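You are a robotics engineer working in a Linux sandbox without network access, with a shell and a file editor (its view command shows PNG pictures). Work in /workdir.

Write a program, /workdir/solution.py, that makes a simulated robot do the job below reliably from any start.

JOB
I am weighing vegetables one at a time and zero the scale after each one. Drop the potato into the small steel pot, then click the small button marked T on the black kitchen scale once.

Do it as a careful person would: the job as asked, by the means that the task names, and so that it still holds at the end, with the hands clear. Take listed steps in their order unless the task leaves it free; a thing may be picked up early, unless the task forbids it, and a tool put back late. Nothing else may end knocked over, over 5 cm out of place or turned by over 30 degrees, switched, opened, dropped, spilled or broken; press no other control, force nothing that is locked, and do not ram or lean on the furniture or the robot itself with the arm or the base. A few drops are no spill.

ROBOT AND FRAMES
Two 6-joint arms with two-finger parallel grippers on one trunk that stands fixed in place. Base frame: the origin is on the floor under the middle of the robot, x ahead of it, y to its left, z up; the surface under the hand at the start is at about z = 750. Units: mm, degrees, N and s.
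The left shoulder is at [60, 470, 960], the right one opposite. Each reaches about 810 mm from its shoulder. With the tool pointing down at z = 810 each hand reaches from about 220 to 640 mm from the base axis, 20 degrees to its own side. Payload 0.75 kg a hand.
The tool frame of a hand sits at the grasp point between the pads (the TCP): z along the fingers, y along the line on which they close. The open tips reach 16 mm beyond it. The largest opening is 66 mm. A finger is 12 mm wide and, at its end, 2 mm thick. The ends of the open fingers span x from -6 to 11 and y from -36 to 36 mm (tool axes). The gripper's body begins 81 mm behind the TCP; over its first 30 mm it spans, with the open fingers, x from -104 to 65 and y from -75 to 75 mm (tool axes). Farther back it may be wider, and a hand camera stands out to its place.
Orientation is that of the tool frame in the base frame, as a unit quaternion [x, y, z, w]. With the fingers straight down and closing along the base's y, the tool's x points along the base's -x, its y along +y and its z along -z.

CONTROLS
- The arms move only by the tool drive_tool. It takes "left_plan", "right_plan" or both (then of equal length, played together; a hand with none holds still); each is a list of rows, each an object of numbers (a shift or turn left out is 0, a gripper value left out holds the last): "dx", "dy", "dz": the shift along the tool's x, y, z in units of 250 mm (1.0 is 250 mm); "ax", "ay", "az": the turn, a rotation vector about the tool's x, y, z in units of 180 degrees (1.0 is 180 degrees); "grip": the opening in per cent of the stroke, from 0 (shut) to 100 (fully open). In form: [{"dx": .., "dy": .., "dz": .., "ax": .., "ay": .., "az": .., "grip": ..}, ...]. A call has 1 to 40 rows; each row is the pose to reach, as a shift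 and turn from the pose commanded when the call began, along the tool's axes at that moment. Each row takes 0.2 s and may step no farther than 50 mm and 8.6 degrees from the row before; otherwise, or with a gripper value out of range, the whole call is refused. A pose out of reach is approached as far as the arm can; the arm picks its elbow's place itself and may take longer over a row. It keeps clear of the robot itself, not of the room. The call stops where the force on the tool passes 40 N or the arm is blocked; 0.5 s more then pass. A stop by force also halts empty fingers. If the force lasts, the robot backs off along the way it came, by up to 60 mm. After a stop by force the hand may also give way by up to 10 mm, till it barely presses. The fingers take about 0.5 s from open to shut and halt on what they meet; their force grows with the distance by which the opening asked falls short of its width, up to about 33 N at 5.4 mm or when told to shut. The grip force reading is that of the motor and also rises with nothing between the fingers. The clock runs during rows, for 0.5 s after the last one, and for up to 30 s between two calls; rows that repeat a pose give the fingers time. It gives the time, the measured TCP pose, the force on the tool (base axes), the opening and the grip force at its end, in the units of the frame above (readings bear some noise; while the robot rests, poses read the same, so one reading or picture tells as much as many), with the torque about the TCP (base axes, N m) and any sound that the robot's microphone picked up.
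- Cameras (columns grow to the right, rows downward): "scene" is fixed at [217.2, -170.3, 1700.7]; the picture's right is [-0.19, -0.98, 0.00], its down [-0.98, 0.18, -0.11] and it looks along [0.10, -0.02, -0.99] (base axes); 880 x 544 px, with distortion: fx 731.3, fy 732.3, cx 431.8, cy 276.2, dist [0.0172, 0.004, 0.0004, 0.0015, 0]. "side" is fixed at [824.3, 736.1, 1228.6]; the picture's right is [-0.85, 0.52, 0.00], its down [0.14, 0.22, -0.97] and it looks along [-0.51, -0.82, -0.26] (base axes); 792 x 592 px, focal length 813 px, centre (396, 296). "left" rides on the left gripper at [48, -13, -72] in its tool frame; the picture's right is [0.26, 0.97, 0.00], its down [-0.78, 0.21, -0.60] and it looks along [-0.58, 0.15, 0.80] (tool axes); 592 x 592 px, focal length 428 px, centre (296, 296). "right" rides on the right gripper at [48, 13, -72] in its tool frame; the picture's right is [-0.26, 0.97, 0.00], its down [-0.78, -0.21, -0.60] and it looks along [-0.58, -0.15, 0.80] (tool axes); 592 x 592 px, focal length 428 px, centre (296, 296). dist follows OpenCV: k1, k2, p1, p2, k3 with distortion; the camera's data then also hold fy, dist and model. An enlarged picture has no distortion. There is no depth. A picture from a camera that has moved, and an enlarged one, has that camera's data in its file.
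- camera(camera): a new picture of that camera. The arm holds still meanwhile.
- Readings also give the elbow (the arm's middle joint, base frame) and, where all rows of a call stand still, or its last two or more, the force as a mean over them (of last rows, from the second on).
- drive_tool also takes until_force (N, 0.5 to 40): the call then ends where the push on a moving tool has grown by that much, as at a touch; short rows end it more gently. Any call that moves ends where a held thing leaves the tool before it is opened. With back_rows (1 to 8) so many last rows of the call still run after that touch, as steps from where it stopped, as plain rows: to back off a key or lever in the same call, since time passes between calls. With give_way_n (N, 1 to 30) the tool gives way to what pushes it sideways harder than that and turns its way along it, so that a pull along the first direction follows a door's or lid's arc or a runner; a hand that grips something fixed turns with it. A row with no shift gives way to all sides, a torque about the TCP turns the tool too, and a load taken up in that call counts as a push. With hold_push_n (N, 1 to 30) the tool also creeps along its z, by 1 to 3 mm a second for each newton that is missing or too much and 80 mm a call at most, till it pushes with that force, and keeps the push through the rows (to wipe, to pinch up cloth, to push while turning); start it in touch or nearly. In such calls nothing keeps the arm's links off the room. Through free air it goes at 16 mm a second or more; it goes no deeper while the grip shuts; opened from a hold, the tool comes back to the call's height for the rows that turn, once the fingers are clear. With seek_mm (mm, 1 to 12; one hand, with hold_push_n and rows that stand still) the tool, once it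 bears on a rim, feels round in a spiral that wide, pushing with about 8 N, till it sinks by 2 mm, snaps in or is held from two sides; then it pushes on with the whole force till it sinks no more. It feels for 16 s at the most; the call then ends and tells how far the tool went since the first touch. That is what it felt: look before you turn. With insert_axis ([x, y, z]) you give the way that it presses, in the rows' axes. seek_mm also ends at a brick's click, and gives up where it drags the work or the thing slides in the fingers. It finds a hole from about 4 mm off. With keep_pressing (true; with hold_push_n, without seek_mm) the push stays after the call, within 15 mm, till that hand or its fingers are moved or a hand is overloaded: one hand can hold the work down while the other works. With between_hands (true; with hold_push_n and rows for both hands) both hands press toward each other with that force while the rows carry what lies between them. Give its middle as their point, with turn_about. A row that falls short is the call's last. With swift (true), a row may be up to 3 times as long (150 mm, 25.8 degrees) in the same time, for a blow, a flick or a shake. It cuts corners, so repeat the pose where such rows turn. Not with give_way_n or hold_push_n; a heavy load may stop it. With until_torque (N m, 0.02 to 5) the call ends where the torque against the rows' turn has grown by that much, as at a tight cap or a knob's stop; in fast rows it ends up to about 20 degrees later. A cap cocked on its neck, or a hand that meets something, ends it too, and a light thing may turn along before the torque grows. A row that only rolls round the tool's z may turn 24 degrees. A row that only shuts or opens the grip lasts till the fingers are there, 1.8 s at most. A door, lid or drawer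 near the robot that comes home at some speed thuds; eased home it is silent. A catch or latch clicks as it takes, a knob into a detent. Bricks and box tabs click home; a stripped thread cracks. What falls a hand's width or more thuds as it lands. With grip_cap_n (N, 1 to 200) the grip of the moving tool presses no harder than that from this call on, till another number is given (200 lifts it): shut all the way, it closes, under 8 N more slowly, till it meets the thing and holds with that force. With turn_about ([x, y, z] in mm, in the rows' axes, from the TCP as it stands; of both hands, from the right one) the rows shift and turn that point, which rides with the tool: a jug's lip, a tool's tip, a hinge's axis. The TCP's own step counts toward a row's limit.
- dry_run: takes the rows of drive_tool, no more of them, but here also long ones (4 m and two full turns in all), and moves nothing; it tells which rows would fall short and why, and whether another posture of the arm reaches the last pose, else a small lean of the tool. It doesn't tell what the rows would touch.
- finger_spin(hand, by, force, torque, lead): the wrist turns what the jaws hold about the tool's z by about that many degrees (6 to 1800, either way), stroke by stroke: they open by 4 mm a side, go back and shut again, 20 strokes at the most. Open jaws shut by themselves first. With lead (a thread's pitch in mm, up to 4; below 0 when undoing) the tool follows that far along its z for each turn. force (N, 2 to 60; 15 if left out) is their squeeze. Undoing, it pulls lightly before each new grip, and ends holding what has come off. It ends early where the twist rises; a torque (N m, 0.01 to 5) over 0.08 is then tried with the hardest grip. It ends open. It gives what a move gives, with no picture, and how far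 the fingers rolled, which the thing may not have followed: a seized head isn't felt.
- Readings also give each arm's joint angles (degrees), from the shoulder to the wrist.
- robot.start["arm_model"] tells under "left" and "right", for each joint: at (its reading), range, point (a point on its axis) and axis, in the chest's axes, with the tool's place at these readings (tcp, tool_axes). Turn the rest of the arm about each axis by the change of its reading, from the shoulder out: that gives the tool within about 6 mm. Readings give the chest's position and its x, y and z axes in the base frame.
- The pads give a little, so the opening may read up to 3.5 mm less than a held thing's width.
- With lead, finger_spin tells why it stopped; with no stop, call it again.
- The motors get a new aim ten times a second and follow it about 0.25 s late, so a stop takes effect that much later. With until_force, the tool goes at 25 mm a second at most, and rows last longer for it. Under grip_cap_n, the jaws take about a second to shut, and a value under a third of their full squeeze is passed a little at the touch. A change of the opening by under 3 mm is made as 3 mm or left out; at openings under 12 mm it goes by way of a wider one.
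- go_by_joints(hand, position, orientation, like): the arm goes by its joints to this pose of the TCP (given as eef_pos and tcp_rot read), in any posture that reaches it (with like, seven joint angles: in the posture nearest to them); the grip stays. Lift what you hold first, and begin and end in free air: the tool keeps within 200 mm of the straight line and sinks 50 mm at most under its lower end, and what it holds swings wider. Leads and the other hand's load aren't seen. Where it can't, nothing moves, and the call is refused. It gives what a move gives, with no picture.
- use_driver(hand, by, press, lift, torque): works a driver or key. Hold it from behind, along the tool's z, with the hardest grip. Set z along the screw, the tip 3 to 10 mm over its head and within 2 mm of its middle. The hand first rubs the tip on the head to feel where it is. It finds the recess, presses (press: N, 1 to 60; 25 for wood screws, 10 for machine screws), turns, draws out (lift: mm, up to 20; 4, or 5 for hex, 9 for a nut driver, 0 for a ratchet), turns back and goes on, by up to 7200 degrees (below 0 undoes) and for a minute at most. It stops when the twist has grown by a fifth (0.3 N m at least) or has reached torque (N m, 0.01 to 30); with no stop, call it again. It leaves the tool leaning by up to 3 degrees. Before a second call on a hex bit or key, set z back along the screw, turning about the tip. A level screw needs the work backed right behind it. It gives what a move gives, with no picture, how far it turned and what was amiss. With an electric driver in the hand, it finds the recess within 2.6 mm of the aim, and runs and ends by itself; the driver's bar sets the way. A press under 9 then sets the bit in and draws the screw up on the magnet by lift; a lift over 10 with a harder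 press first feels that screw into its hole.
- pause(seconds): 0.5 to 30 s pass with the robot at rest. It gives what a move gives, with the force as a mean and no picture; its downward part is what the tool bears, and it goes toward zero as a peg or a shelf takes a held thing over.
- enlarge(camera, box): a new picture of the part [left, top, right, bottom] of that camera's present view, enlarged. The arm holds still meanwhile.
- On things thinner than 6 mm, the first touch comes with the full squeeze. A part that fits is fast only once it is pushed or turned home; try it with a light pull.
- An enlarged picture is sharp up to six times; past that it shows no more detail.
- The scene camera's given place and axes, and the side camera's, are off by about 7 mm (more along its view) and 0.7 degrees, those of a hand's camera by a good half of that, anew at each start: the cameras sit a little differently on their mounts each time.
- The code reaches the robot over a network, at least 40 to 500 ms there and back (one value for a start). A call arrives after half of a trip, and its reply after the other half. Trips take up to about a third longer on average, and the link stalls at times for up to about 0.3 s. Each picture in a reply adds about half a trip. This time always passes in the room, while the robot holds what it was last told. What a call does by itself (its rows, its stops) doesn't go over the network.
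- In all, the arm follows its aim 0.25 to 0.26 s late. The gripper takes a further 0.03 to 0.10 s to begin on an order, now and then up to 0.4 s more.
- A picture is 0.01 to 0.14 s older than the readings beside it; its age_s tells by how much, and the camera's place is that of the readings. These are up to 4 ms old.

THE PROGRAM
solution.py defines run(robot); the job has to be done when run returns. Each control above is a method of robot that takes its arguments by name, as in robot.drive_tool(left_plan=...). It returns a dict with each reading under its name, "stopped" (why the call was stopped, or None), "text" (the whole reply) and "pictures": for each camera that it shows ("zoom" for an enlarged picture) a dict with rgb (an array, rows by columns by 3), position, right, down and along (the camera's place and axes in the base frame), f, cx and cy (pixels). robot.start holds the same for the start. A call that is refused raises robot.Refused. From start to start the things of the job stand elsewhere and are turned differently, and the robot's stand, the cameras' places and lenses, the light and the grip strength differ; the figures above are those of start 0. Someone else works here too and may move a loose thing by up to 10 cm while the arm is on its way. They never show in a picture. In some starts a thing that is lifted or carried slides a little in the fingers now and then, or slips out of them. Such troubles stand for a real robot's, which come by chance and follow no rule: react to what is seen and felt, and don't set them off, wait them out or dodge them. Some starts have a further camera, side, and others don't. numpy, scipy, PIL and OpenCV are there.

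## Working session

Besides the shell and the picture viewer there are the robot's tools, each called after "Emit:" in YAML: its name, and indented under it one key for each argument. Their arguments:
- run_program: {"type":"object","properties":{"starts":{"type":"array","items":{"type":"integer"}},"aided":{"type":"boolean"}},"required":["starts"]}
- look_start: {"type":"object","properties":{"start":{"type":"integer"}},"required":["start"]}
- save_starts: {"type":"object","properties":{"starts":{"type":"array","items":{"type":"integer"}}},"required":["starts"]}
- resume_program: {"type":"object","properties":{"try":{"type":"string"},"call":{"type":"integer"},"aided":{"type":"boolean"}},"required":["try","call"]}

Start 0 reads:
time_s: 0.0
left_eef_pos: [353.7, 26.8, 1033.0]
left_tcp_rot: [0.001, 1.0, 0.006, -0.004]
left_wrist_force: [3.2, -4.7, 1.5]
left_moment: [0.12, 0.04, 0.01]
left_opening: 66.0
left_grasp_force: 0.0
left_joint angles: [56.5, 44.0, 0.0, 27.0, 0.0, 110.0, 56.3]
left_elbow: [199.1, 260.9, 1135.1]
right_eef_pos: [394.3, -404.7, 1119.6]
right_tcp_rot: [-0.001, 1.0, -0.001, -0.004]
right_wrist_force: [-0.5, -0.4, -0.1]
right_moment: [0.01, -0.06, 0.0]
right_opening: 66.0
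right_grasp_force: 0.1
right_joint angles: [11.1, -2.2, 0.0, 81.3, 0.0, 101.5, 10.9]
right_elbow: [107.1, -461.1, 1261.8]
chest position: [0.0, 0.1, 959.9]
chest axes: [[1.0, -0.0002, 0.0], [0.0002, 1.0, 0.0], [0.0, 0.0, 1.0]]
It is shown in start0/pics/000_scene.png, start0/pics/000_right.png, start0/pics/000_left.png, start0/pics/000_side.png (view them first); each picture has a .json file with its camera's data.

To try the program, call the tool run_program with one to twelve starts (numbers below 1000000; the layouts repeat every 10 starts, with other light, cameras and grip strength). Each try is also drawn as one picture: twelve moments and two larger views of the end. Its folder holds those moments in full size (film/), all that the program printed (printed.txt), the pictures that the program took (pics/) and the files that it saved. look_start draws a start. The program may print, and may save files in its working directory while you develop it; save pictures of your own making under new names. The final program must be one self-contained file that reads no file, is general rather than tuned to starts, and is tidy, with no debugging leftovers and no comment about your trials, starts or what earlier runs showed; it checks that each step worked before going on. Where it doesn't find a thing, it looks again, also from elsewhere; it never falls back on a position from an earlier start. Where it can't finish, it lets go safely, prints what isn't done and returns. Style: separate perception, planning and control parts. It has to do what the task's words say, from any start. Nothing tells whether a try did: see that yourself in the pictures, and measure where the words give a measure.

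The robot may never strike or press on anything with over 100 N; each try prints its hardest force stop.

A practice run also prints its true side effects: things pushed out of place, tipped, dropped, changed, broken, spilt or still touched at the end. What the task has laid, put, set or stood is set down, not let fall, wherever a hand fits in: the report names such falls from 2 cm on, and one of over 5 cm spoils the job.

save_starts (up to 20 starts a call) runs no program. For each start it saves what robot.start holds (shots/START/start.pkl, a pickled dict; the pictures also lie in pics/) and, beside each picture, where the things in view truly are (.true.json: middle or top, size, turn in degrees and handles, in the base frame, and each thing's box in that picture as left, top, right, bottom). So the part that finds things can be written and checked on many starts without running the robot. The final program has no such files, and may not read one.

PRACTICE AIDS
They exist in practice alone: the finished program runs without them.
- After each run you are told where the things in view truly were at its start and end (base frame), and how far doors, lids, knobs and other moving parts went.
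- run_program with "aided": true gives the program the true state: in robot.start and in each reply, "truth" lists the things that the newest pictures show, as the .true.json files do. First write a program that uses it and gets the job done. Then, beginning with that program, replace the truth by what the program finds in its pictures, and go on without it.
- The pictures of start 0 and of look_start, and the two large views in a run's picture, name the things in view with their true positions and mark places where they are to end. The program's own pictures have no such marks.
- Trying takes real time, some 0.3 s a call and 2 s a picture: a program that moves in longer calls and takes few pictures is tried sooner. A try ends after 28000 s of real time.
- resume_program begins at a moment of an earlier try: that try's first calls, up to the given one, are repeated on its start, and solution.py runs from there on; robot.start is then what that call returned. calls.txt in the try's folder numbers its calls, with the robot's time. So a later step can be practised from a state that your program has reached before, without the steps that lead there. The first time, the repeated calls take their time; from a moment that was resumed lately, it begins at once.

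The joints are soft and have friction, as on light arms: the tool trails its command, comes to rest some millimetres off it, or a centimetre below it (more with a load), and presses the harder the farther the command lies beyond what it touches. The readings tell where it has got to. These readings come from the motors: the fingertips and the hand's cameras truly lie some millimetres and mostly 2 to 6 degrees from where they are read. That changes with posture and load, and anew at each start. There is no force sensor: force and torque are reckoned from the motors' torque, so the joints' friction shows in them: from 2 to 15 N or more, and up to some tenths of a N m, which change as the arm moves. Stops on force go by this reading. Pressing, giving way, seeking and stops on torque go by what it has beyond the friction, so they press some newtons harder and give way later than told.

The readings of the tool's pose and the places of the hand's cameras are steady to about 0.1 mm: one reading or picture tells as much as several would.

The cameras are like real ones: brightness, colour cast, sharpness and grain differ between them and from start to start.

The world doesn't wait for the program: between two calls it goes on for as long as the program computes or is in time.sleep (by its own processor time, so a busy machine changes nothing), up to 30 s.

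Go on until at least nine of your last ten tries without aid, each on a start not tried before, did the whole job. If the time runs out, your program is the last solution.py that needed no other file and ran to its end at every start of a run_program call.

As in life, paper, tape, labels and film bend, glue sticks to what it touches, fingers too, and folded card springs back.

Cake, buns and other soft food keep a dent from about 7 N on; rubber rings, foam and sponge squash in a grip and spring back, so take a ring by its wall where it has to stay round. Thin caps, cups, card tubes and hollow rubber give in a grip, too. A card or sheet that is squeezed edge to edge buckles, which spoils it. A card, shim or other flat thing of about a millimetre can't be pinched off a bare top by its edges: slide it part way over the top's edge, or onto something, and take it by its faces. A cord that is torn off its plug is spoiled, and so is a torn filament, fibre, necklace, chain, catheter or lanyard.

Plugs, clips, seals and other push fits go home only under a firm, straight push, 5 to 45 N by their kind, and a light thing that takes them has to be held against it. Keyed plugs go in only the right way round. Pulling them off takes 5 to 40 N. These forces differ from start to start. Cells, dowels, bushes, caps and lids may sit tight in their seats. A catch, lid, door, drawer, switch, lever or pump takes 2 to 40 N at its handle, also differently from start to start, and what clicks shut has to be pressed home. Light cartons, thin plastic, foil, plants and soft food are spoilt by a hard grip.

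```bash
cd /workdir; ls -laR . | head -50; for f in start0/pics/*.json; do echo $f; cat $f; echo; done; nproc; free -g; python3 -c "import cv2, scipy, numpy; print(cv2.__version__, scipy.__version__, numpy.__version__)"; pip list 2>/dev/null
```

```text
.:
total 16
drwxr-xr-x  4 agent agent 4096 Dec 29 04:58 .
drwxr-xr-x 22 root  root  4096 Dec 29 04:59 ..
drwxr-xr-x  2 agent agent 4096 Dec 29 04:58 pics
drwxr-xr-x  3 agent agent 4096 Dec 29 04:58 start0

./pics:
total 8
drwxr-xr-x 2 agent agent 4096 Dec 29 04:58 .
drwxr-xr-x 4 agent agent 4096 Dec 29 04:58 ..

./start0:
total 12
drwxr-xr-x 3 agent agent 4096 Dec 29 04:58 .
drwxr-xr-x 4 agent agent 4096 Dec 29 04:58 ..
drwxr-xr-x 2 agent agent 4096 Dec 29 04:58 pics

./start0/pics:
total 2204
drwxr-xr-x 2 agent agent   4096 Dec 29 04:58 .
drwxr-xr-x 3 agent agent   4096 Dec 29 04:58 ..
-rw-r--r-- 1 agent agent    193 Jan  1  1970 000_left.json
-rw-r--r-- 1 agent agent 443332 Jan  1  1970 000_left.png
-rw-r--r-- 1 agent agent    198 Jan  1  1970 000_right.json
-rw-r--r-- 1 agent agent 547358 Jan  1  1970 000_right.png
-rw-r--r-- 1 agent agent    274 Jan  1  1970 000_scene.json
-rw-r--r-- 1 agent agent 571632 Jan  1  1970 000_scene.png
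-rw-r--r-- 1 agent agent    193 Jan  1  1970 000_side.json
-rw-r--r-- 1 agent agent 662140 Jan  1  1970 000_side.png
start0/pics/000_left.json
{"position": [305.3, 13.6, 1106.8], "right": [-0.2535, 0.9673, 0.013], "down": [0.7808, 0.1966, 0.5931], "along": [0.5711, 0.1605, -0.805], "f": 428.5, "cx": 296.0, "cy": 296.0, "age_s": 0.087}
start0/pics/000_right.json
{"position": [346.8, -392.5, 1191.4], "right": [0.2546, 0.967, -0.0053], "down": [0.7803, -0.2021, 0.5918], "along": [0.5712, -0.1549, -0.8061], "f": 428.5, "cx": 296.0, "cy": 296.0, "age_s": 0.073}
start0/pics/000_scene.json
{"position": [217.2, -170.3, 1700.7], "right": [-0.1851, -0.9827, 0.0], "down": [-0.9773, 0.1841, -0.1052], "along": [0.1034, -0.0195, -0.9944], "f": 731.3, "cx": 431.8, "cy": 276.2, "fy": 732.3, "dist": [0.0172, 0.004, 0.0004, 0.0015, 0], "model": "radial", "age_s": 0.094}
start0/pics/000_side.json
{"position": [824.3, 736.1, 1228.6], "right": [-0.8522, 0.5233, 0.0], "down": [0.137, 0.223, -0.9651], "along": [-0.505, -0.8225, -0.2617], "f": 813.3, "cx": 396.0, "cy": 296.0, "age_s": 0.093}
2
               total        used        free      shared  buff/cache   available
Mem:               3           0           3           0           0           3
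Swap:              0           0           0
4.12.0 1.16.1 2.3.5
```

View /workdir/start0/pics/000_scene.png

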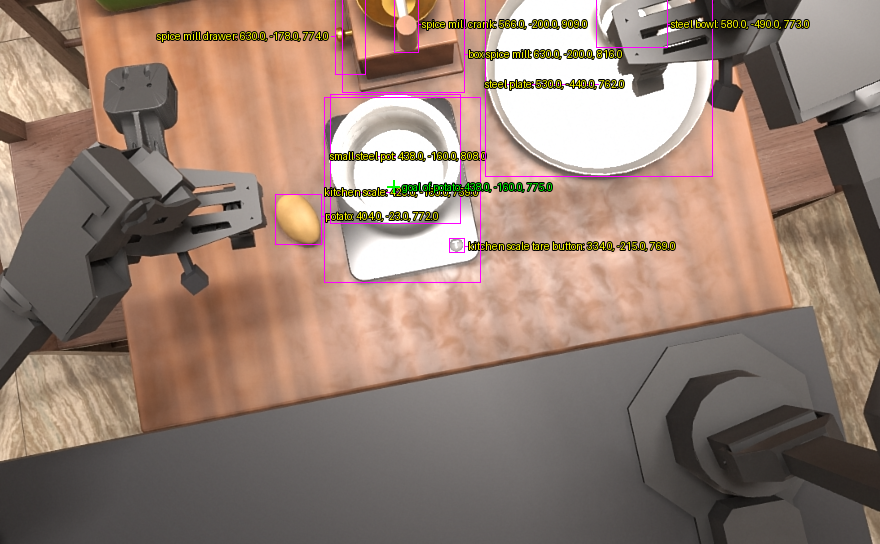

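View /workdir/start0/pics/000_right.png

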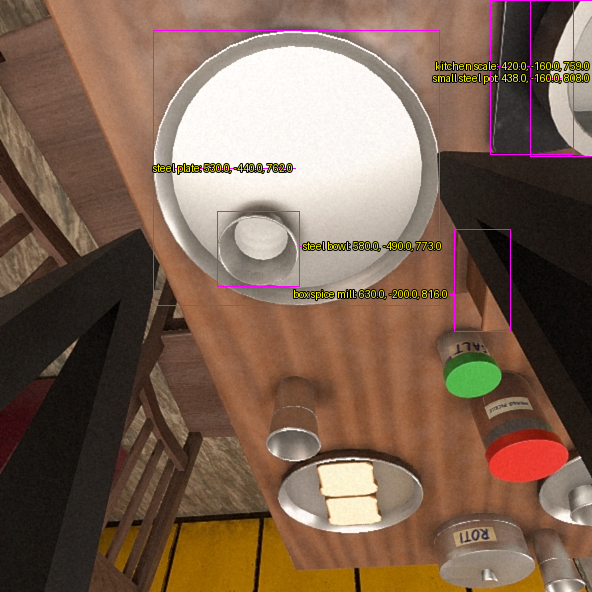

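View /workdir/start0/pics/000_left.png

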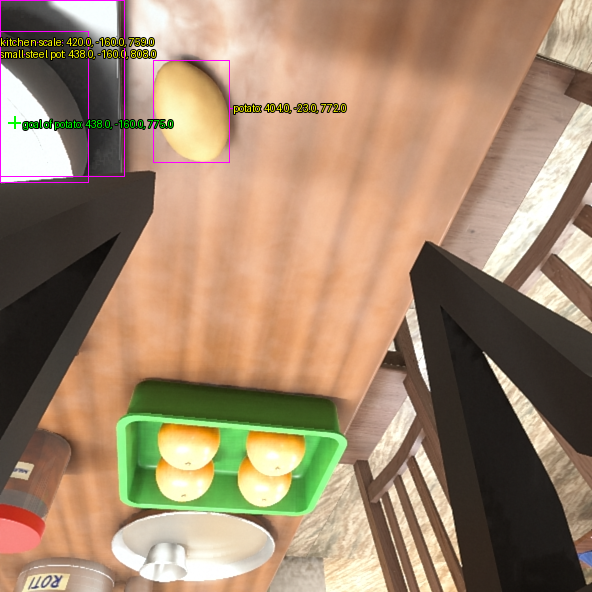

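View /workdir/start0/pics/000_side.png

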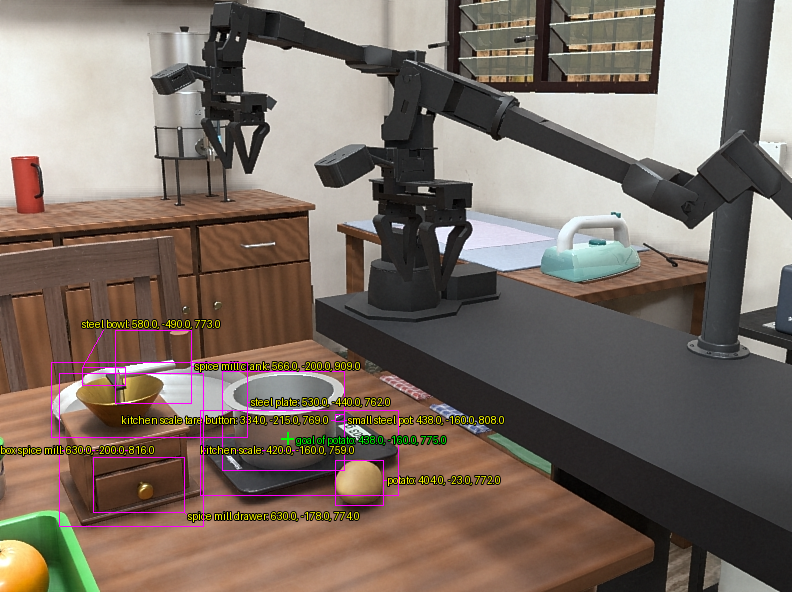

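Emit:
save_starts:
  starts: [0,1,2,3,4,5,6,7,8,9,10,11,12,13,14,15,16,17,18,19]

```text
shots/0: start.pkl, pics/000_scene.true.json, pics/000_right.true.json, pics/000_left.true.json, pics/000_side.true.json
shots/1: start.pkl, pics/000_scene.true.json, pics/000_right.true.json, pics/000_left.true.json, pics/000_side.true.json
shots/2: start.pkl, pics/000_scene.true.json, pics/000_right.true.json, pics/000_left.true.json, pics/000_side.true.json
shots/3: start.pkl, pics/000_scene.true.json, pics/000_right.true.json, pics/000_left.true.json, pics/000_side.true.json
shots/4: start.pkl, pics/000_scene.true.json, pics/000_right.true.json, pics/000_left.true.json, pics/000_side.true.json
shots/5: start.pkl, pics/000_scene.true.json, pics/000_right.true.json, pics/000_left.true.json, pics/000_side.true.json
shots/6: start.pkl, pics/000_scene.true.json, pics/000_right.true.json, pics/000_left.true.json, pics/000_side.true.json
shots/7: start.pkl, pics/000_scene.true.json, pics/000_right.true.json, pics/000_left.true.json, pics/000_side.true.json
shots/8: start.pkl, pics/000_scene.true.json, pics/000_right.true.json, pics/000_left.true.json, pics/000_side.true.json
shots/9: start.pkl, pics/000_scene.true.json, pics/000_right.true.json, pics/000_left.true.json, pics/000_side.true.json
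shots/10: start.pkl, pics/000_scene.true.json, pics/000_right.true.json, pics/000_left.true.json, pics/000_side.true.json
shots/11: start.pkl, pics/000_scene.true.json, pics/000_right.true.json, pics/000_left.true.json, pics/000_side.true.json
shots/12: start.pkl, pics/000_scene.true.json, pics/000_right.true.json, pics/000_left.true.json, pics/000_side.true.json
shots/13: start.pkl, pics/000_scene.true.json, pics/000_right.true.json, pics/000_left.true.json, pics/000_side.true.json
shots/14: start.pkl, pics/000_scene.true.json, pics/000_right.true.json, pics/000_left.true.json, pics/000_side.true.json
shots/15: start.pkl, pics/000_scene.true.json, pics/000_right.true.json, pics/000_left.true.json, pics/000_side.true.json
shots/16: start.pkl, pics/000_scene.true.json, pics/000_right.true.json, pics/000_left.true.json, pics/000_side.true.json
shots/17: start.pkl, pics/000_scene.true.json, pics/000_right.true.json, pics/000_left.true.json, pics/000_side.true.json
shots/18: start.pkl, pics/000_scene.true.json, pics/000_right.true.json, pics/000_left.true.json, pics/000_side.true.json
shots/19: start.pkl, pics/000_scene.true.json, pics/000_right.true.json, pics/000_left.true.json, pics/000_side.true.json
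```

```bash
cd /workdir; ls shots/0 shots/0/pics; cat shots/0/pics/000_scene.true.json; echo; python3 -c "
import pickle
s=pickle.load(open('shots/0/start.pkl','rb'))
for k,v in s.items():
    if k=='pictures':
        for c,p in v.items(): print(c,{a:(b if a!='rgb' else b.shape) for a,b in p.items()})
    else: print(k,repr(v))
"
```

```text
shots/0:
pics
start.pkl

shots/0/pics:
000_left.json
000_left.png
000_left.true.json
000_right.json
000_right.png
000_right.true.json
000_scene.json
000_scene.png
000_scene.true.json
000_side.json
000_side.png
000_side.true.json
{"time_s": 0.0, "things": [{"name": "potato", "centre": [404.0, -23.0, 772.0], "size": [72.0, 52.0, 44.0], "yaw": -170.0, "tilt": 0, "foot_top_z": [750.0, 794.0], "box": [275, 194, 321, 244]}, {"name": "small steel pot", "centre": [438.0, -160.0, 808.0], "size": [130.0, 130.0, 80.0], "yaw": -90.0, "tilt": 0, "foot_top_z": [768.0, 848.0], "box": [330, 94, 460, 223]}, {"name": "kitchen scale tare button", "centre": [334.0, -215.0, 769.0], "handles": [[334.0, -215.0, 771.0]], "moves": "slides", "axis": [0.0, 0.0, -1.0], "now": -0.0, "shut_open": [0.0, 2.0], "box": [449, 238, 464, 252]}, {"name": "spice mill crank", "centre": [566.0, -200.0, 909.0], "handles": [[555.0, -200.0, 918.0]], "moves": "turns", "axis": [0.0, 0.0, 1.0], "pivot": [630.0, -200.0, 890.0], "now": 0.0, "shut_open": [0.0, 360.0], "box": [394, -2, 418, 52]}, {"name": "kitchen scale", "centre": [420.0, -160.0, 759.0], "size": [170.0, 220.0, 18.0], "yaw": -90.0, "tilt": 0, "foot_top_z": [750.0, 768.0], "box": [324, 97, 480, 282]}, {"name": "steel plate", "centre": [530.0, -440.0, 762.0], "size": [290.0, 276.0, 23.0], "yaw": 102.0, "tilt": 0, "foot_top_z": [750.0, 773.0], "box": [485, -3, 712, 176]}, {"name": "steel bowl", "centre": [580.0, -490.0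, 773.0], "size": [86.0, 86.0, 39.0], "yaw": 157.0, "tilt": 0, "foot_top_z": [754.0, 793.0], "box": [596, -2, 667, 47]}, {"name": "spice mill drawer", "centre": [630.0, -178.0, 774.0], "handles": [[630.0, -119.0, 780.0]], "moves": "slides", "axis": [0.0, 1.0, 0.0], "now": 0.0, "shut_open": [0.0, 70.0], "box": [335, -2, 365, 74]}, {"name": "box spice mill", "centre": [630.0, -200.0, 816.0], "size": [140.0, 140.0, 132.0], "yaw": 180.0, "tilt": 0, "foot_top_z": [750.0, 882.0], "box": [342, -2, 464, 92]}]}
stopped None
text 'time_s: 0.0\nleft_eef_pos: [353.7, 26.8, 1033.0]\nleft_tcp_rot: [0.001, 1.0, 0.006, -0.004]\nleft_wrist_force: [3.2, -4.7, 1.5]\nleft_moment: [0.12, 0.04, 0.01]\nleft_opening: 66.0\nleft_grasp_force: 0.0\nleft_joint angles: [56.5, 44.0, 0.0, 27.0, 0.0, 110.0, 56.3]\nleft_elbow: [199.1, 260.9, 1135.1]\nright_eef_pos: [394.3, -404.7, 1119.6]\nright_tcp_rot: [-0.001, 1.0, -0.001, -0.004]\nright_wrist_force: [-0.5, -0.4, -0.1]\nright_moment: [0.01, -0.06, 0.0]\nright_opening: 66.0\nright_grasp_force: 0.1\nright_joint angles: [11.1, -2.2, 0.0, 81.3, 0.0, 101.5, 10.9]\nright_elbow: [107.1, -461.1, 1261.8]\nchest position: [0.0, 0.1, 959.9]\nchest axes: [[1.0, -0.0002, 0.0], [0.0002, 1.0, 0.0], [0.0, 0.0, 1.0]]'
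time_s 0.0
left_eef_pos [353.7, 26.8, 1033.0]
left_tcp_rot [0.001, 1.0, 0.006, -0.004]
left_wrist_force [3.2, -4.7, 1.5]
left_moment [0.12, 0.04, 0.01]
left_opening 66.0
left_grasp_force 0.0
left_joint angles [56.5, 44.0, 0.0, 27.0, 0.0, 110.0, 56.3]
left_elbow [199.1, 260.9, 1135.1]
right_eef_pos [394.3, -404.7, 1119.6]
right_tcp_rot [-0.001, 1.0, -0.001, -0.004]
right_wrist_force [-0.5, -0.4, -0.1]
right_moment [0.01, -0.06, 0.0]
right_opening 66.0
right_grasp_force 0.1
right_joint angles [11.1, -2.2, 0.0, 81.3, 0.0, 101.5, 10.9]
right_elbow [107.1, -461.1, 1261.8]
chest position [0.0, 0.1, 959.9]
chest axes [[1.0, -0.0002, 0.0], [0.0002, 1.0, 0.0], [0.0, 0.0, 1.0]]
scene {'position': array([ 217.2, -170.3, 1700.7]), 'right': array([-0.1851, -0.9827,  0.    ]), 'down': array([-0.9773,  0.1841, -0.1052]), 'along': array([ 0.1034, -0.0195, -0.9944]), 'f': 731.3, 'cx': 431.8, 'cy': 276.2, 'fy': 732.3, 'dist': array([0.0172, 0.004 , 0.0004, 0.0015, 0.    ]), 'model': 'radial', 'age_s': 0.094, 'rgb': (544, 880, 3)}
right {'position': array([ 346.8, -392.5, 1191.4]), 'right': array([ 0.2546,  0.967 , -0.0053]), 'down': array([ 0.7803, -0.2021,  0.5918]), 'along': array([ 0.5712, -0.1549, -0.8061]), 'f': 428.5, 'cx': 296.0, 'cy': 296.0, 'age_s': 0.073, 'rgb': (592, 592, 3)}
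left {'position': array([ 305.3,   13.6, 1106.8]), 'right': array([-0.2535,  0.9673,  0.013 ]), 'down': array([0.7808, 0.1966, 0.5931]), 'along': array([ 0.5711,  0.1605, -0.805 ]), 'f': 428.5, 'cx': 296.0, 'cy': 296.0, 'age_s': 0.087, 'rgb': (592, 592, 3)}
side {'position': array([ 824.3,  736.1, 1228.6]), 'right': array([-0.8522,  0.5233,  0.    ]), 'down': array([ 0.137 ,  0.223 , -0.9651]), 'along': array([-0.505 , -0.8225, -0.2617]), 'f': 813.3, 'cx': 396.0, 'cy': 296.0, 'age_s': 0.093, 'rgb': (592, 792, 3)}
arm_model {'left': {'at': [56.48, 43.95, 0.01, 26.97, 0.03, 109.96, 56.35], 'range': [[-175.0, 175.0], [-104.0, 70.0], [0.0, 0.0], [2.0, 178.0], [-175.0, 175.0], [-105.0, 126.0], [-175.0, 175.0]], 'point': [[60.0, 470.0, -48.0], [60.0, 470.0, 0.0], [60.0, 470.0, 0.0], [198.7, 260.7, 174.7], [303.1, 103.1, 240.0], [355.3, 24.3, 272.7], [354.3, 25.6, 168.0]], 'axis': [[0.0, 0.0, -1.0], [0.8337, 0.5523, 0.0], [0.0, 0.0, 0.0], [0.8337, 0.5523, 0.0], [-0.5219, 0.7878, -0.3269], [0.8337, 0.5522, -0.0004], [0.0089, -0.0126, 0.9999]], 'slides': [False, False, False, False, False, False, False], 'tcp': [353.6, 26.8, 73.0], 'tool_axes': [[-1.0, 0.0016, 0.0081], [0.0017, 0.9999, 0.0126], [-0.0081, 0.0126, -0.9999]]}, 'right': {'at': [11.08, -2.23, 0.0, 81.26, -0.04, 101.46, 10.92], 'range': [[-175.0, 175.0], [-104.0, 70.0], [0.0, 0.0], [2.0, 178.0], [-175.0, 175.0], [-105.0, 126.0], [-175.0, 175.0]], 'point': [[60.0, -470.0, -48.1], [60.0, -470.0, 0.0], [60.0, -470.0, 0.0], [106.9, -460.8, 302.1], [299.6, -423.1, 340.2], [395.9, -404.2, 359.2], [395.1, -404.4, 254.5]], 'axis': [[0.0, 0.0, 1.0], [-0.1923, 0.9813, 0.0], [0.0, 0.0, 0.0], [-0.1923, 0.9813, 0.0], [0.9634, 0.1887, 0.1904], [-0.1921, 0.9814, -0.0007], [-0.0081, -0.0023, -1.0]], 'slides': [False, False, False, False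, False, False, False], 'tcp': [394.4, -404.7, 159.5], 'tool_axes': [[-1.0, -0.002, 0.0073], [-0.002, 1.0, -0.0023], [-0.0073, -0.0023, -1.0]]}}
```

```bash
cd /workdir; mkdir -p dev; cat > dev/mont.py <<'E'
import pickle,cv2,numpy as np,sys
def mont(ims,cols,w):
    out=[]
    for im in ims:
        h=int(im.shape[0]*w/im.shape[1]); out.append(cv2.resize(im,(w,h),interpolation=cv2.INTER_AREA))
    H=max(o.shape[0] for o in out)
    out=[np.pad(o,((0,H-o.shape[0]),(0,0),(0,0))) for o in out]
    while len(out)%cols: out.append(np.zeros_like(out[0]))
    return np.vstack([np.hstack(out[i:i+cols]) for i in range(0,len(out),cols)])
if __name__=='__main__':
    for name,rng in (('a',range(0,6)),('b',range(6,12))):
        ims=[]
        for i in rng:
            s=pickle.load(open(f'shots/{i}/start.pkl','rb'))
            im=s['pictures']['scene']['rgb'][...,::-1].copy()
            cv2.putText(im,str(i),(10,530),0,1.2,(0,255,0),2)
            ims.append(im)
        cv2.imwrite(f'dev/m_{name}.png',mont(ims,2,880))
E
python3 dev/mont.py
```

```text
(no output)
```

View /workdir/dev/m_a.png

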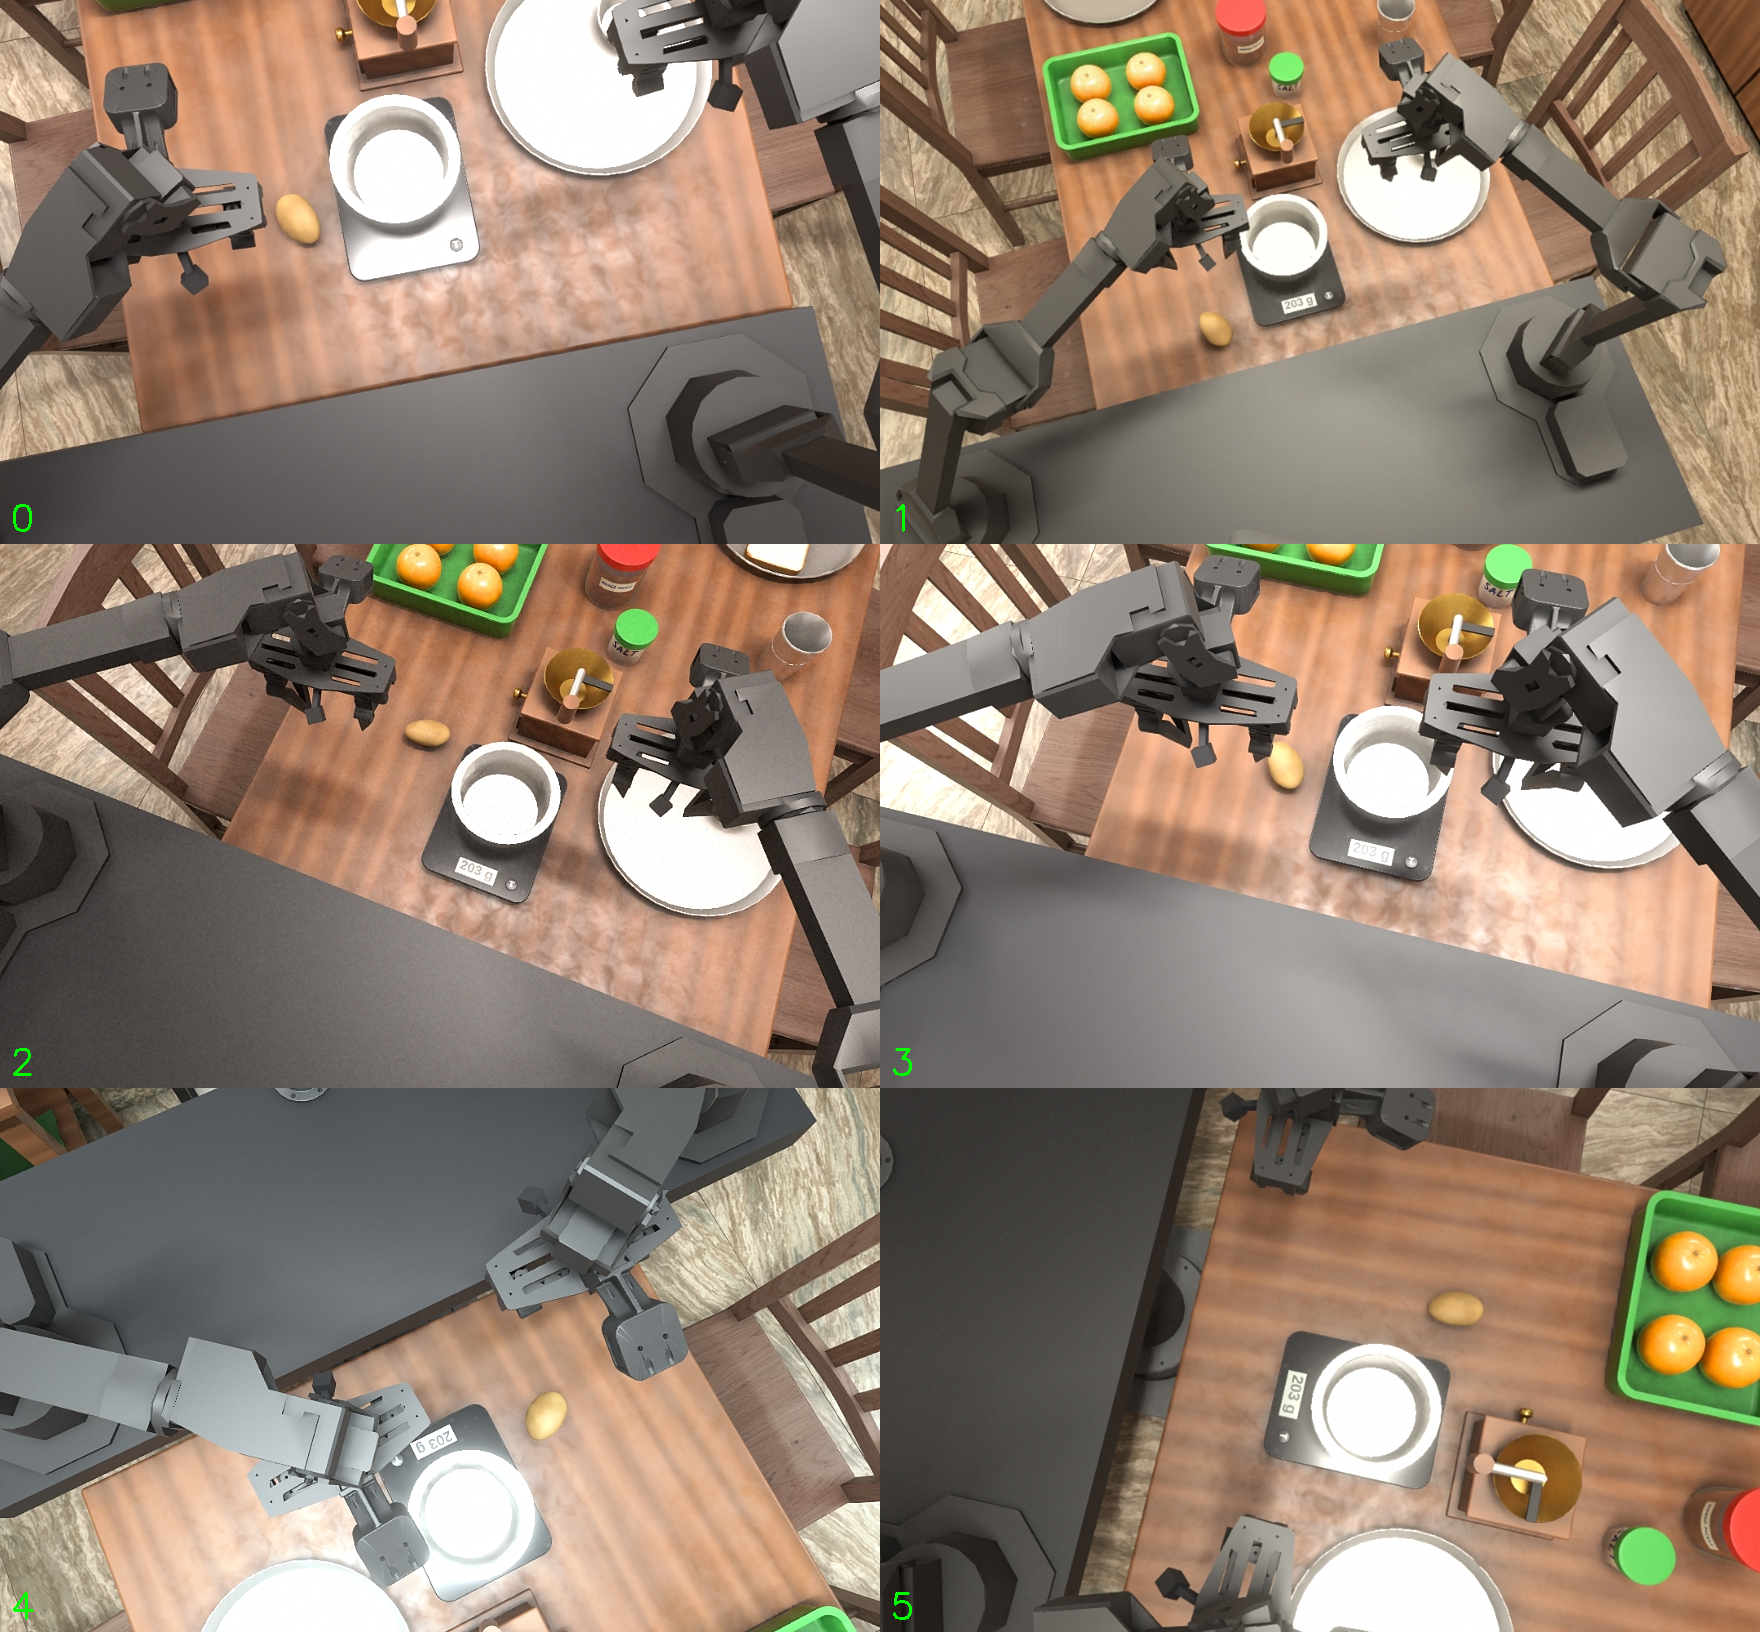

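View /workdir/dev/m_b.png

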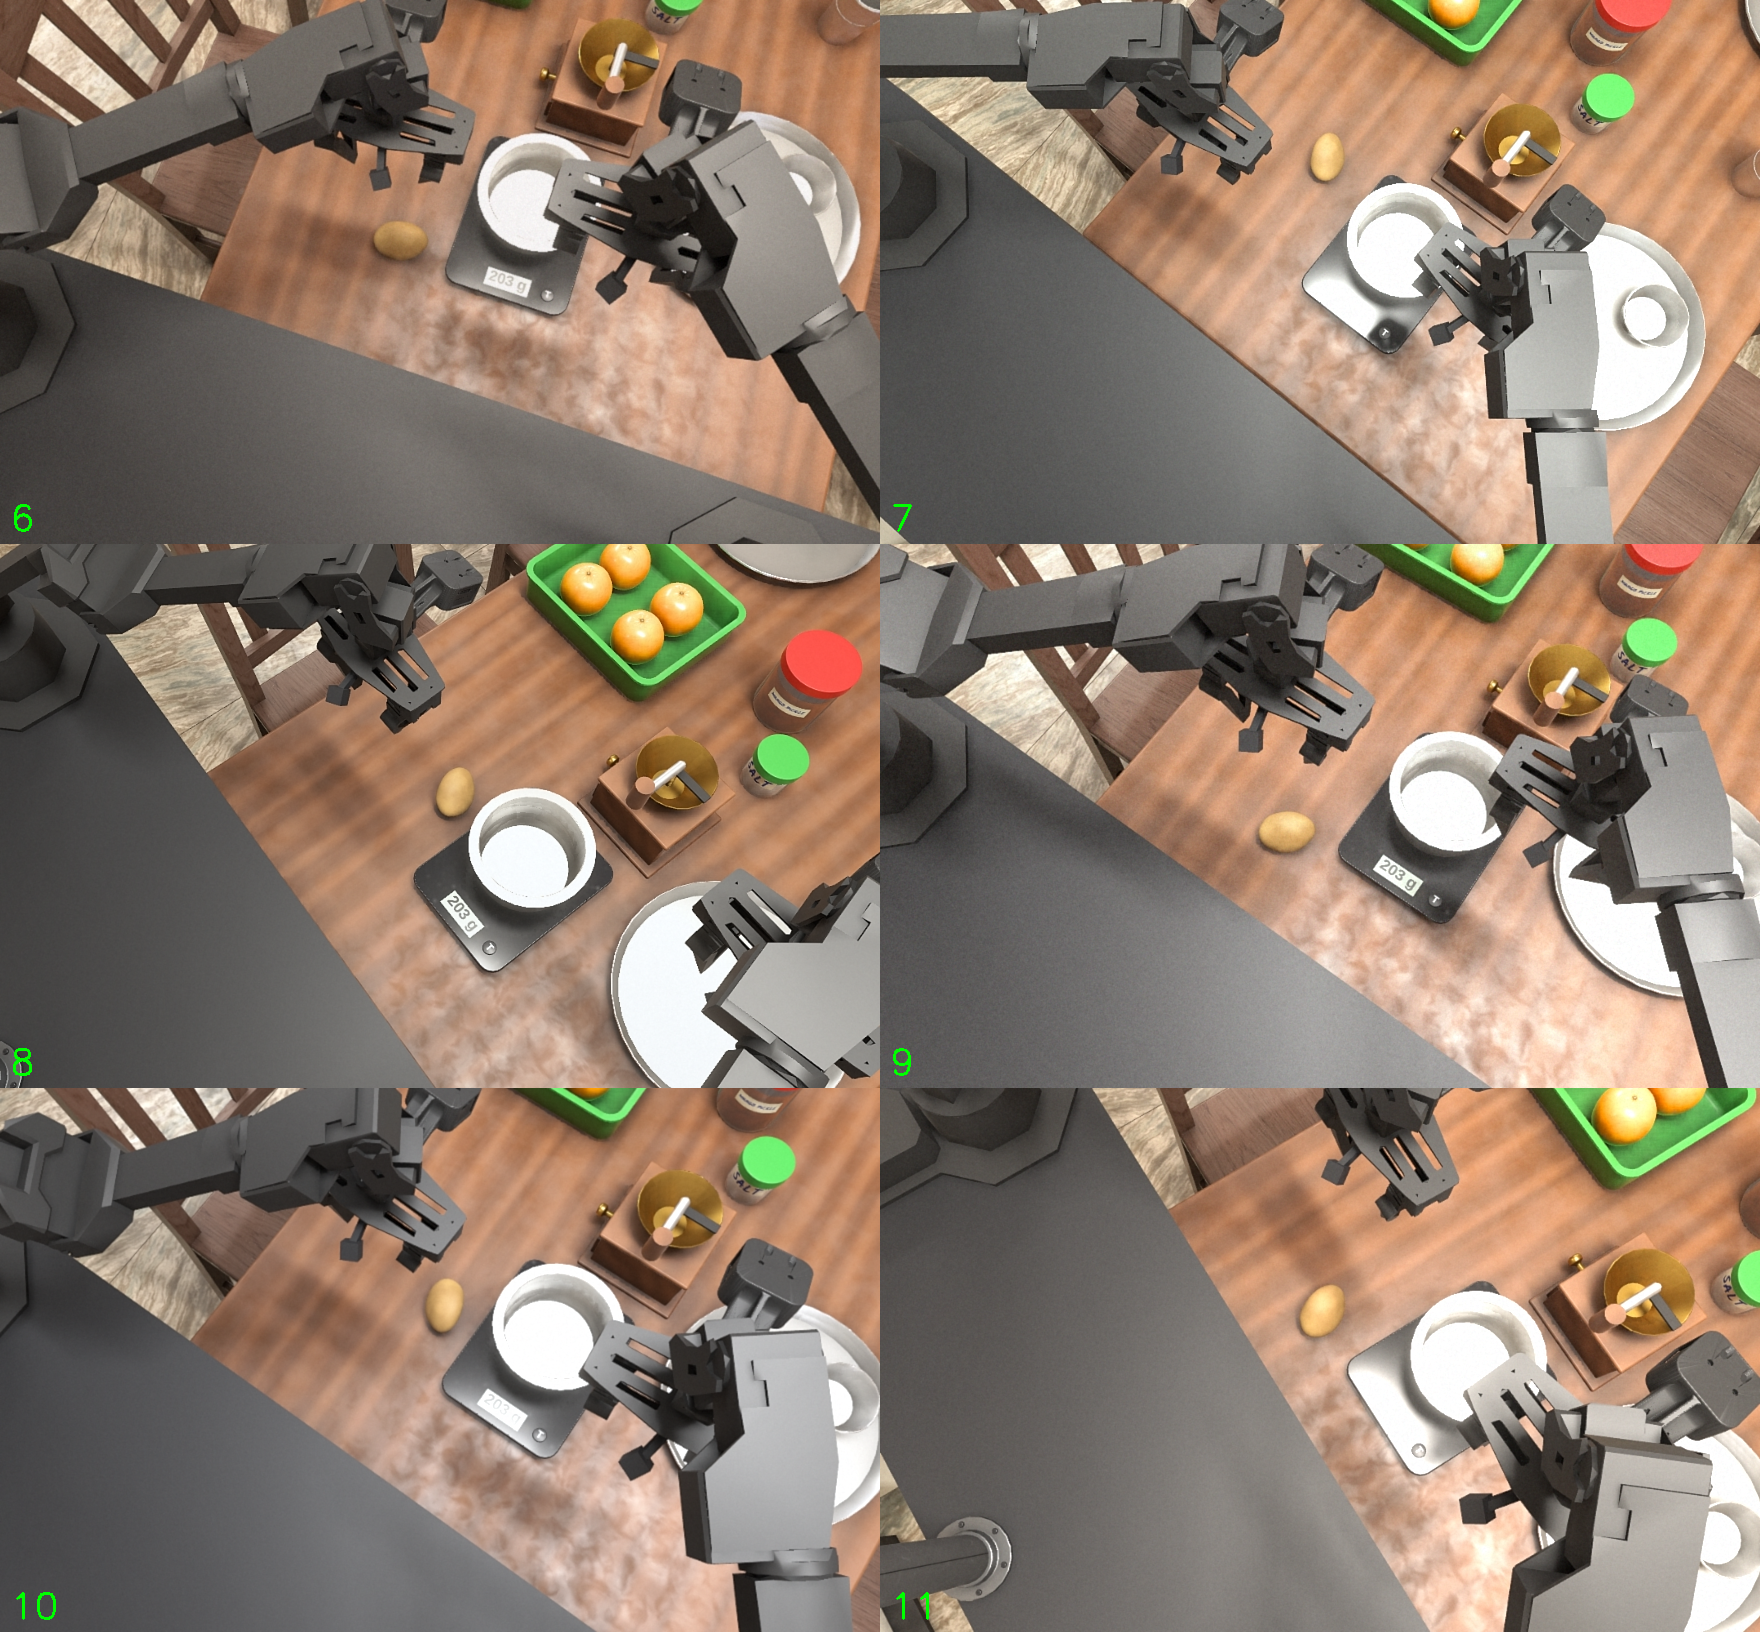

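```bash
cd /workdir; python3 -c "
import pickle,json,numpy as np
for i in range(20):
    s=pickle.load(open(f'shots/{i}/start.pkl','rb'))
    T={}
    for c in s['pictures']:
        for t in json.load(open(f'shots/{i}/pics/000_{c}.true.json'))['things']: T[t['name']]=t
    print(i,list(s['pictures']),s['left_eef_pos'],s['right_eef_pos'],s['chest position'],s['pictures']['scene']['position'])
    if i<11:
      for n,t in T.items():
        print('    ',n,t['centre'],t.get('size'),t.get('yaw'))
"
```

```text
0 ['scene', 'right', 'left', 'side'] [353.7, 26.8, 1033.0] [394.3, -404.7, 1119.6] [0.0, 0.1, 959.9] [ 217.2 -170.3 1700.7]
     potato [404.0, -23.0, 772.0] [72.0, 52.0, 44.0] -170.0
     small steel pot [438.0, -160.0, 808.0] [130.0, 130.0, 80.0] -90.0
     kitchen scale tare button [334.0, -215.0, 769.0] None None
     spice mill crank [566.0, -200.0, 909.0] None None
     kitchen scale [420.0, -160.0, 759.0] [170.0, 220.0, 18.0] -90.0
     steel plate [530.0, -440.0, 762.0] [290.0, 276.0, 23.0] 102.0
     steel bowl [580.0, -490.0, 773.0] [86.0, 86.0, 39.0] 157.0
     spice mill drawer [630.0, -178.0, 774.0] None None
     box spice mill [630.0, -200.0, 816.0] [140.0, 140.0, 132.0] 180.0
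1 ['scene', 'right', 'left', 'side'] [288.5, 29.8, 1082.1] [310.4, -280.7, 1147.2] [0.1, 0.1, 960.1] [-109.9   -3.9 1990.4]
     potato [278.0, 43.0, 772.0] [72.0, 52.0, 44.0] 5.0
     small steel pot [388.0, -110.0, 808.0] [130.0, 130.0, 80.0] -90.0
     kitchen scale tare button [284.0, -165.0, 769.0] None None
     spice mill crank [516.0, -150.0, 909.0] None None
     kitchen scale [370.0, -110.0, 759.0] [170.0, 220.0, 18.0] -90.0
     steel plate [480.0, -390.0, 762.0] [290.0, 276.0, 23.0] 102.0
     box spice mill [580.0, -150.0, 816.0] [140.0, 140.0, 132.0] 180.0
2 ['scene', 'right', 'left', 'side'] [338.9, 104.4, 1033.8] [371.0, -267.1, 1036.1] [-0.1, 0.0, 959.9] [  60.  -130.6 1689.6]
     potato [467.0, 41.0, 772.0] [72.0, 52.0, 44.0] 88.0
     small steel pot [388.0, -110.0, 808.0] [130.0, 130.0, 80.0] -90.0
     kitchen scale tare button [284.0, -165.0, 769.0] None None
     spice mill crank [516.0, -150.0, 909.0] None None
     kitchen scale [370.0, -110.0, 759.0] [170.0, 220.0, 18.0] -90.0
     steel plate [480.0, -390.0, 762.0] [290.0, 276.0, 23.0] 102.0
     box spice mill [580.0, -150.0, 816.0] [140.0, 140.0, 132.0] 180.0
     steel bowl [530.0, -440.0, 773.0] [86.0, 86.0, 39.0] 157.0
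     spice mill drawer [580.0, -128.0, 774.0] None None
     jar lid [740.0, -210.0, 811.0] [67.0, 67.0, 16.0] -99.0
3 ['scene', 'right', 'left', 'side'] [283.8, 62.3, 1062.8] [297.1, -193.7, 1105.5] [0.1, 0.1, 959.9] [  48.1  -92.8 1659.6]
     potato [378.0, 33.0, 772.0] [72.0, 52.0, 44.0] 15.0
     small steel pot [388.0, -110.0, 808.0] [130.0, 130.0, 80.0] -90.0
     kitchen scale tare button [284.0, -165.0, 769.0] None None
     spice mill crank [516.0, -150.0, 909.0] None None
     kitchen scale [370.0, -110.0, 759.0] [170.0, 220.0, 18.0] -90.0
     box spice mill [580.0, -150.0, 816.0] [140.0, 140.0, 132.0] 180.0
     spice mill drawer [580.0, -128.0, 774.0] None None
     steel plate [480.0, -390.0, 762.0] [290.0, 276.0, 23.0] 102.0
4 ['scene', 'right', 'left', 'side'] [274.5, 93.7, 1092.4] [325.9, -138.9, 1035.3] [-0.1, -0.1, 959.9] [ 413.   -90.9 1673.4]
     potato [369.0, 92.0, 772.0] [72.0, 52.0, 44.0] -73.0
     small steel pot [438.0, -60.0, 808.0] [130.0, 130.0, 80.0] -90.0
     kitchen scale tare button [334.0, -115.0, 769.0] None None
     spice mill crank [566.0, -100.0, 909.0] None None
     kitchen scale [420.0, -60.0, 759.0] [170.0, 220.0, 18.0] -90.0
     box spice mill [630.0, -100.0, 816.0] [140.0, 140.0, 132.0] 180.0
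     steel plate [530.0, -340.0, 762.0] [290.0, 276.0, 23.0] 102.0
     spice mill drawer [630.0, -78.0, 774.0] None None
     steel bowl [580.0, -390.0, 773.0] [86.0, 86.0, 39.0] 157.0
5 ['scene', 'right', 'left', 'side'] [349.7, 57.0, 1033.0] [396.6, -357.4, 1091.9] [-0.2, -0.1, 960.0] [ 418.5 -232.1 1726.9]
     potato [568.0, -3.0, 772.0] [72.0, 52.0, 44.0] 173.0
     small steel pot [488.0, -160.0, 808.0] [130.0, 130.0, 80.0] -90.0
     kitchen scale tare button [384.0, -215.0, 769.0] None None
     spice mill crank [616.0, -200.0, 909.0] None None
     kitchen scale [470.0, -160.0, 759.0] [170.0, 220.0, 18.0] -90.0
     steel plate [580.0, -440.0, 762.0] [290.0, 276.0, 23.0] 102.0
     steel bowl [630.0, -490.0, 773.0] [86.0, 86.0, 39.0] 157.0
     box spice mill [680.0, -200.0, 816.0] [140.0, 140.0, 132.0] 180.0
6 ['scene', 'right', 'left', 'side'] [351.2, 45.8, 1033.0] [306.7, -177.4, 1108.5] [0.2, -0.0, 960.1] [ 124.5  -73.9 1671.7]
     potato [341.0, 42.0, 772.0] [72.0, 52.0, 44.0] -93.0
     small steel pot [438.0, -110.0, 808.0] [130.0, 130.0, 80.0] -90.0
     kitchen scale tare button [334.0, -165.0, 769.0] None None
     spice mill crank [566.0, -150.0, 909.0] None None
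     kitchen scale [420.0, -110.0, 759.0] [170.0, 220.0, 18.0] -90.0
     box spice mill [630.0, -150.0, 816.0] [140.0, 140.0, 132.0] 180.0
     spice mill drawer [630.0, -128.0, 774.0] None None
7 ['scene', 'right', 'left', 'side'] [338.6, 104.3, 1033.9] [364.1, -206.2, 1035.9] [-0.0, 0.0, 960.0] [ 209.2 -139.1 1699.2]
     potato [488.0, 56.0, 772.0] [72.0, 52.0, 44.0] 8.0
     small steel pot [438.0, -110.0, 808.0] [130.0, 130.0, 80.0] -90.0
     kitchen scale tare button [334.0, -165.0, 769.0] None None
     spice mill crank [566.0, -150.0, 909.0] None None
     kitchen scale [420.0, -110.0, 759.0] [170.0, 220.0, 18.0] -90.0
     box spice mill [630.0, -150.0, 816.0] [140.0, 140.0, 132.0] 180.0
     steel plate [530.0, -390.0, 762.0] [290.0, 276.0, 23.0] 102.0
     spice mill drawer [630.0, -128.0, 774.0] None None
     steel bowl [580.0, -440.0, 773.0] [86.0, 86.0, 39.0] 157.0
8 ['scene', 'right', 'left', 'side'] [354.2, 20.3, 1031.8] [408.8, -406.2, 1080.8] [-0.3, 0.1, 960.0] [ 145.4 -318.6 1660.9]
     potato [433.0, -23.0, 772.0] [72.0, 52.0, 44.0] 12.0
     small steel pot [438.0, -160.0, 808.0] [130.0, 130.0, 80.0] -90.0
     kitchen scale tare button [334.0, -215.0, 769.0] None None
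     spice mill crank [566.0, -200.0, 909.0] None None
     kitchen scale [420.0, -160.0, 759.0] [170.0, 220.0, 18.0] -90.0
     steel plate [530.0, -440.0, 762.0] [290.0, 276.0, 23.0] 102.0
     steel bowl [580.0, -490.0, 773.0] [86.0, 86.0, 39.0] 157.0
     box spice mill [630.0, -200.0, 816.0] [140.0, 140.0, 132.0] 180.0
     spice mill drawer [630.0, -178.0, 774.0] None None
9 ['scene', 'right', 'left', 'side'] [288.7, 32.0, 1086.0] [357.4, -217.5, 1035.3] [-0.0, -0.1, 960.1] [  63.9 -153.4 1659. ]
     potato [298.0, 37.0, 772.0] [72.0, 52.0, 44.0] -68.0
     small steel pot [438.0, -110.0, 808.0] [130.0, 130.0, 80.0] -90.0
     kitchen scale tare button [334.0, -165.0, 769.0] None None
     spice mill crank [566.0, -150.0, 909.0] None None
     kitchen scale [420.0, -110.0, 759.0] [170.0, 220.0, 18.0] -90.0
     box spice mill [630.0, -150.0, 816.0] [140.0, 140.0, 132.0] 180.0
     steel plate [530.0, -390.0, 762.0] [290.0, 276.0, 23.0] 102.0
     spice mill drawer [630.0, -128.0, 774.0] None None
     steel bowl [580.0, -440.0, 773.0] [86.0, 86.0, 39.0] 157.0
10 ['scene', 'right', 'left', 'side'] [354.0, 19.8, 1033.0] [318.1, -271.5, 1096.9] [0.1, -0.1, 960.1] [ 136.5 -183.6 1659.3]
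     potato [404.0, -23.0, 772.0] [72.0, 52.0, 44.0] -170.0
     small steel pot [438.0, -160.0, 808.0] [130.0, 130.0, 80.0] -90.0
     kitchen scale tare button [334.0, -215.0, 769.0] None None
     spice mill crank [566.0, -200.0, 909.0] None None
     kitchen scale [420.0, -160.0, 759.0] [170.0, 220.0, 18.0] -90.0
     box spice mill [630.0, -200.0, 816.0] [140.0, 140.0, 132.0] 180.0
     spice mill drawer [630.0, -178.0, 774.0] None None
     steel plate [530.0, -440.0, 762.0] [290.0, 276.0, 23.0] 102.0
11 ['scene', 'right', 'left', 'side'] [346.0, 75.6, 1033.2] [282.0, -214.5, 1139.9] [-0.2, -0.1, 960.0] [ 151.5 -134.8 1678.5]
12 ['scene', 'right', 'left', 'side'] [340.6, 98.2, 1034.2] [354.1, -222.8, 1066.4] [-0.1, 0.0, 959.8] [ -28.7  -33.5 1653.1]
13 ['scene', 'right', 'left', 'side'] [343.8, 85.5, 1034.1] [283.9, -212.0, 1131.9] [0.2, 0.1, 959.9] [ 202.5 -116.8 1681.3]
14 ['scene', 'right', 'left', 'side'] [322.4, 146.6, 1035.2] [356.2, -219.9, 1067.0] [0.1, 0.0, 960.1] [ 105.   133.8 1629. ]
15 ['scene', 'right', 'left', 'side'] [350.5, 50.3, 1032.8] [289.4, -204.8, 1132.6] [-0.0, -0.0, 960.0] [ 535.7  -49.9 1696.3]
16 ['scene', 'right', 'left', 'side'] [277.8, 82.7, 1083.8] [319.7, -269.5, 1063.6] [0.1, 0.1, 960.0] [ 569.6 -189.9 1631.8]
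17 ['scene', 'right', 'left', 'side'] [351.2, 47.6, 1033.3] [347.3, -234.1, 1074.0] [-0.1, -0.2, 960.0] [ 364.5  -96.9 1712.9]
18 ['scene', 'right', 'left', 'side'] [289.7, 11.5, 1032.6] [388.8, -363.3, 1071.0] [-0.0, 0.1, 959.9] [ 216.7 -107.2 1679.5]
19 ['scene', 'right', 'left', 'side'] [351.6, 44.4, 1033.3] [289.0, -204.9, 1109.8] [0.1, 0.1, 960.1] [ -15.2  234.3 1967.9]
```

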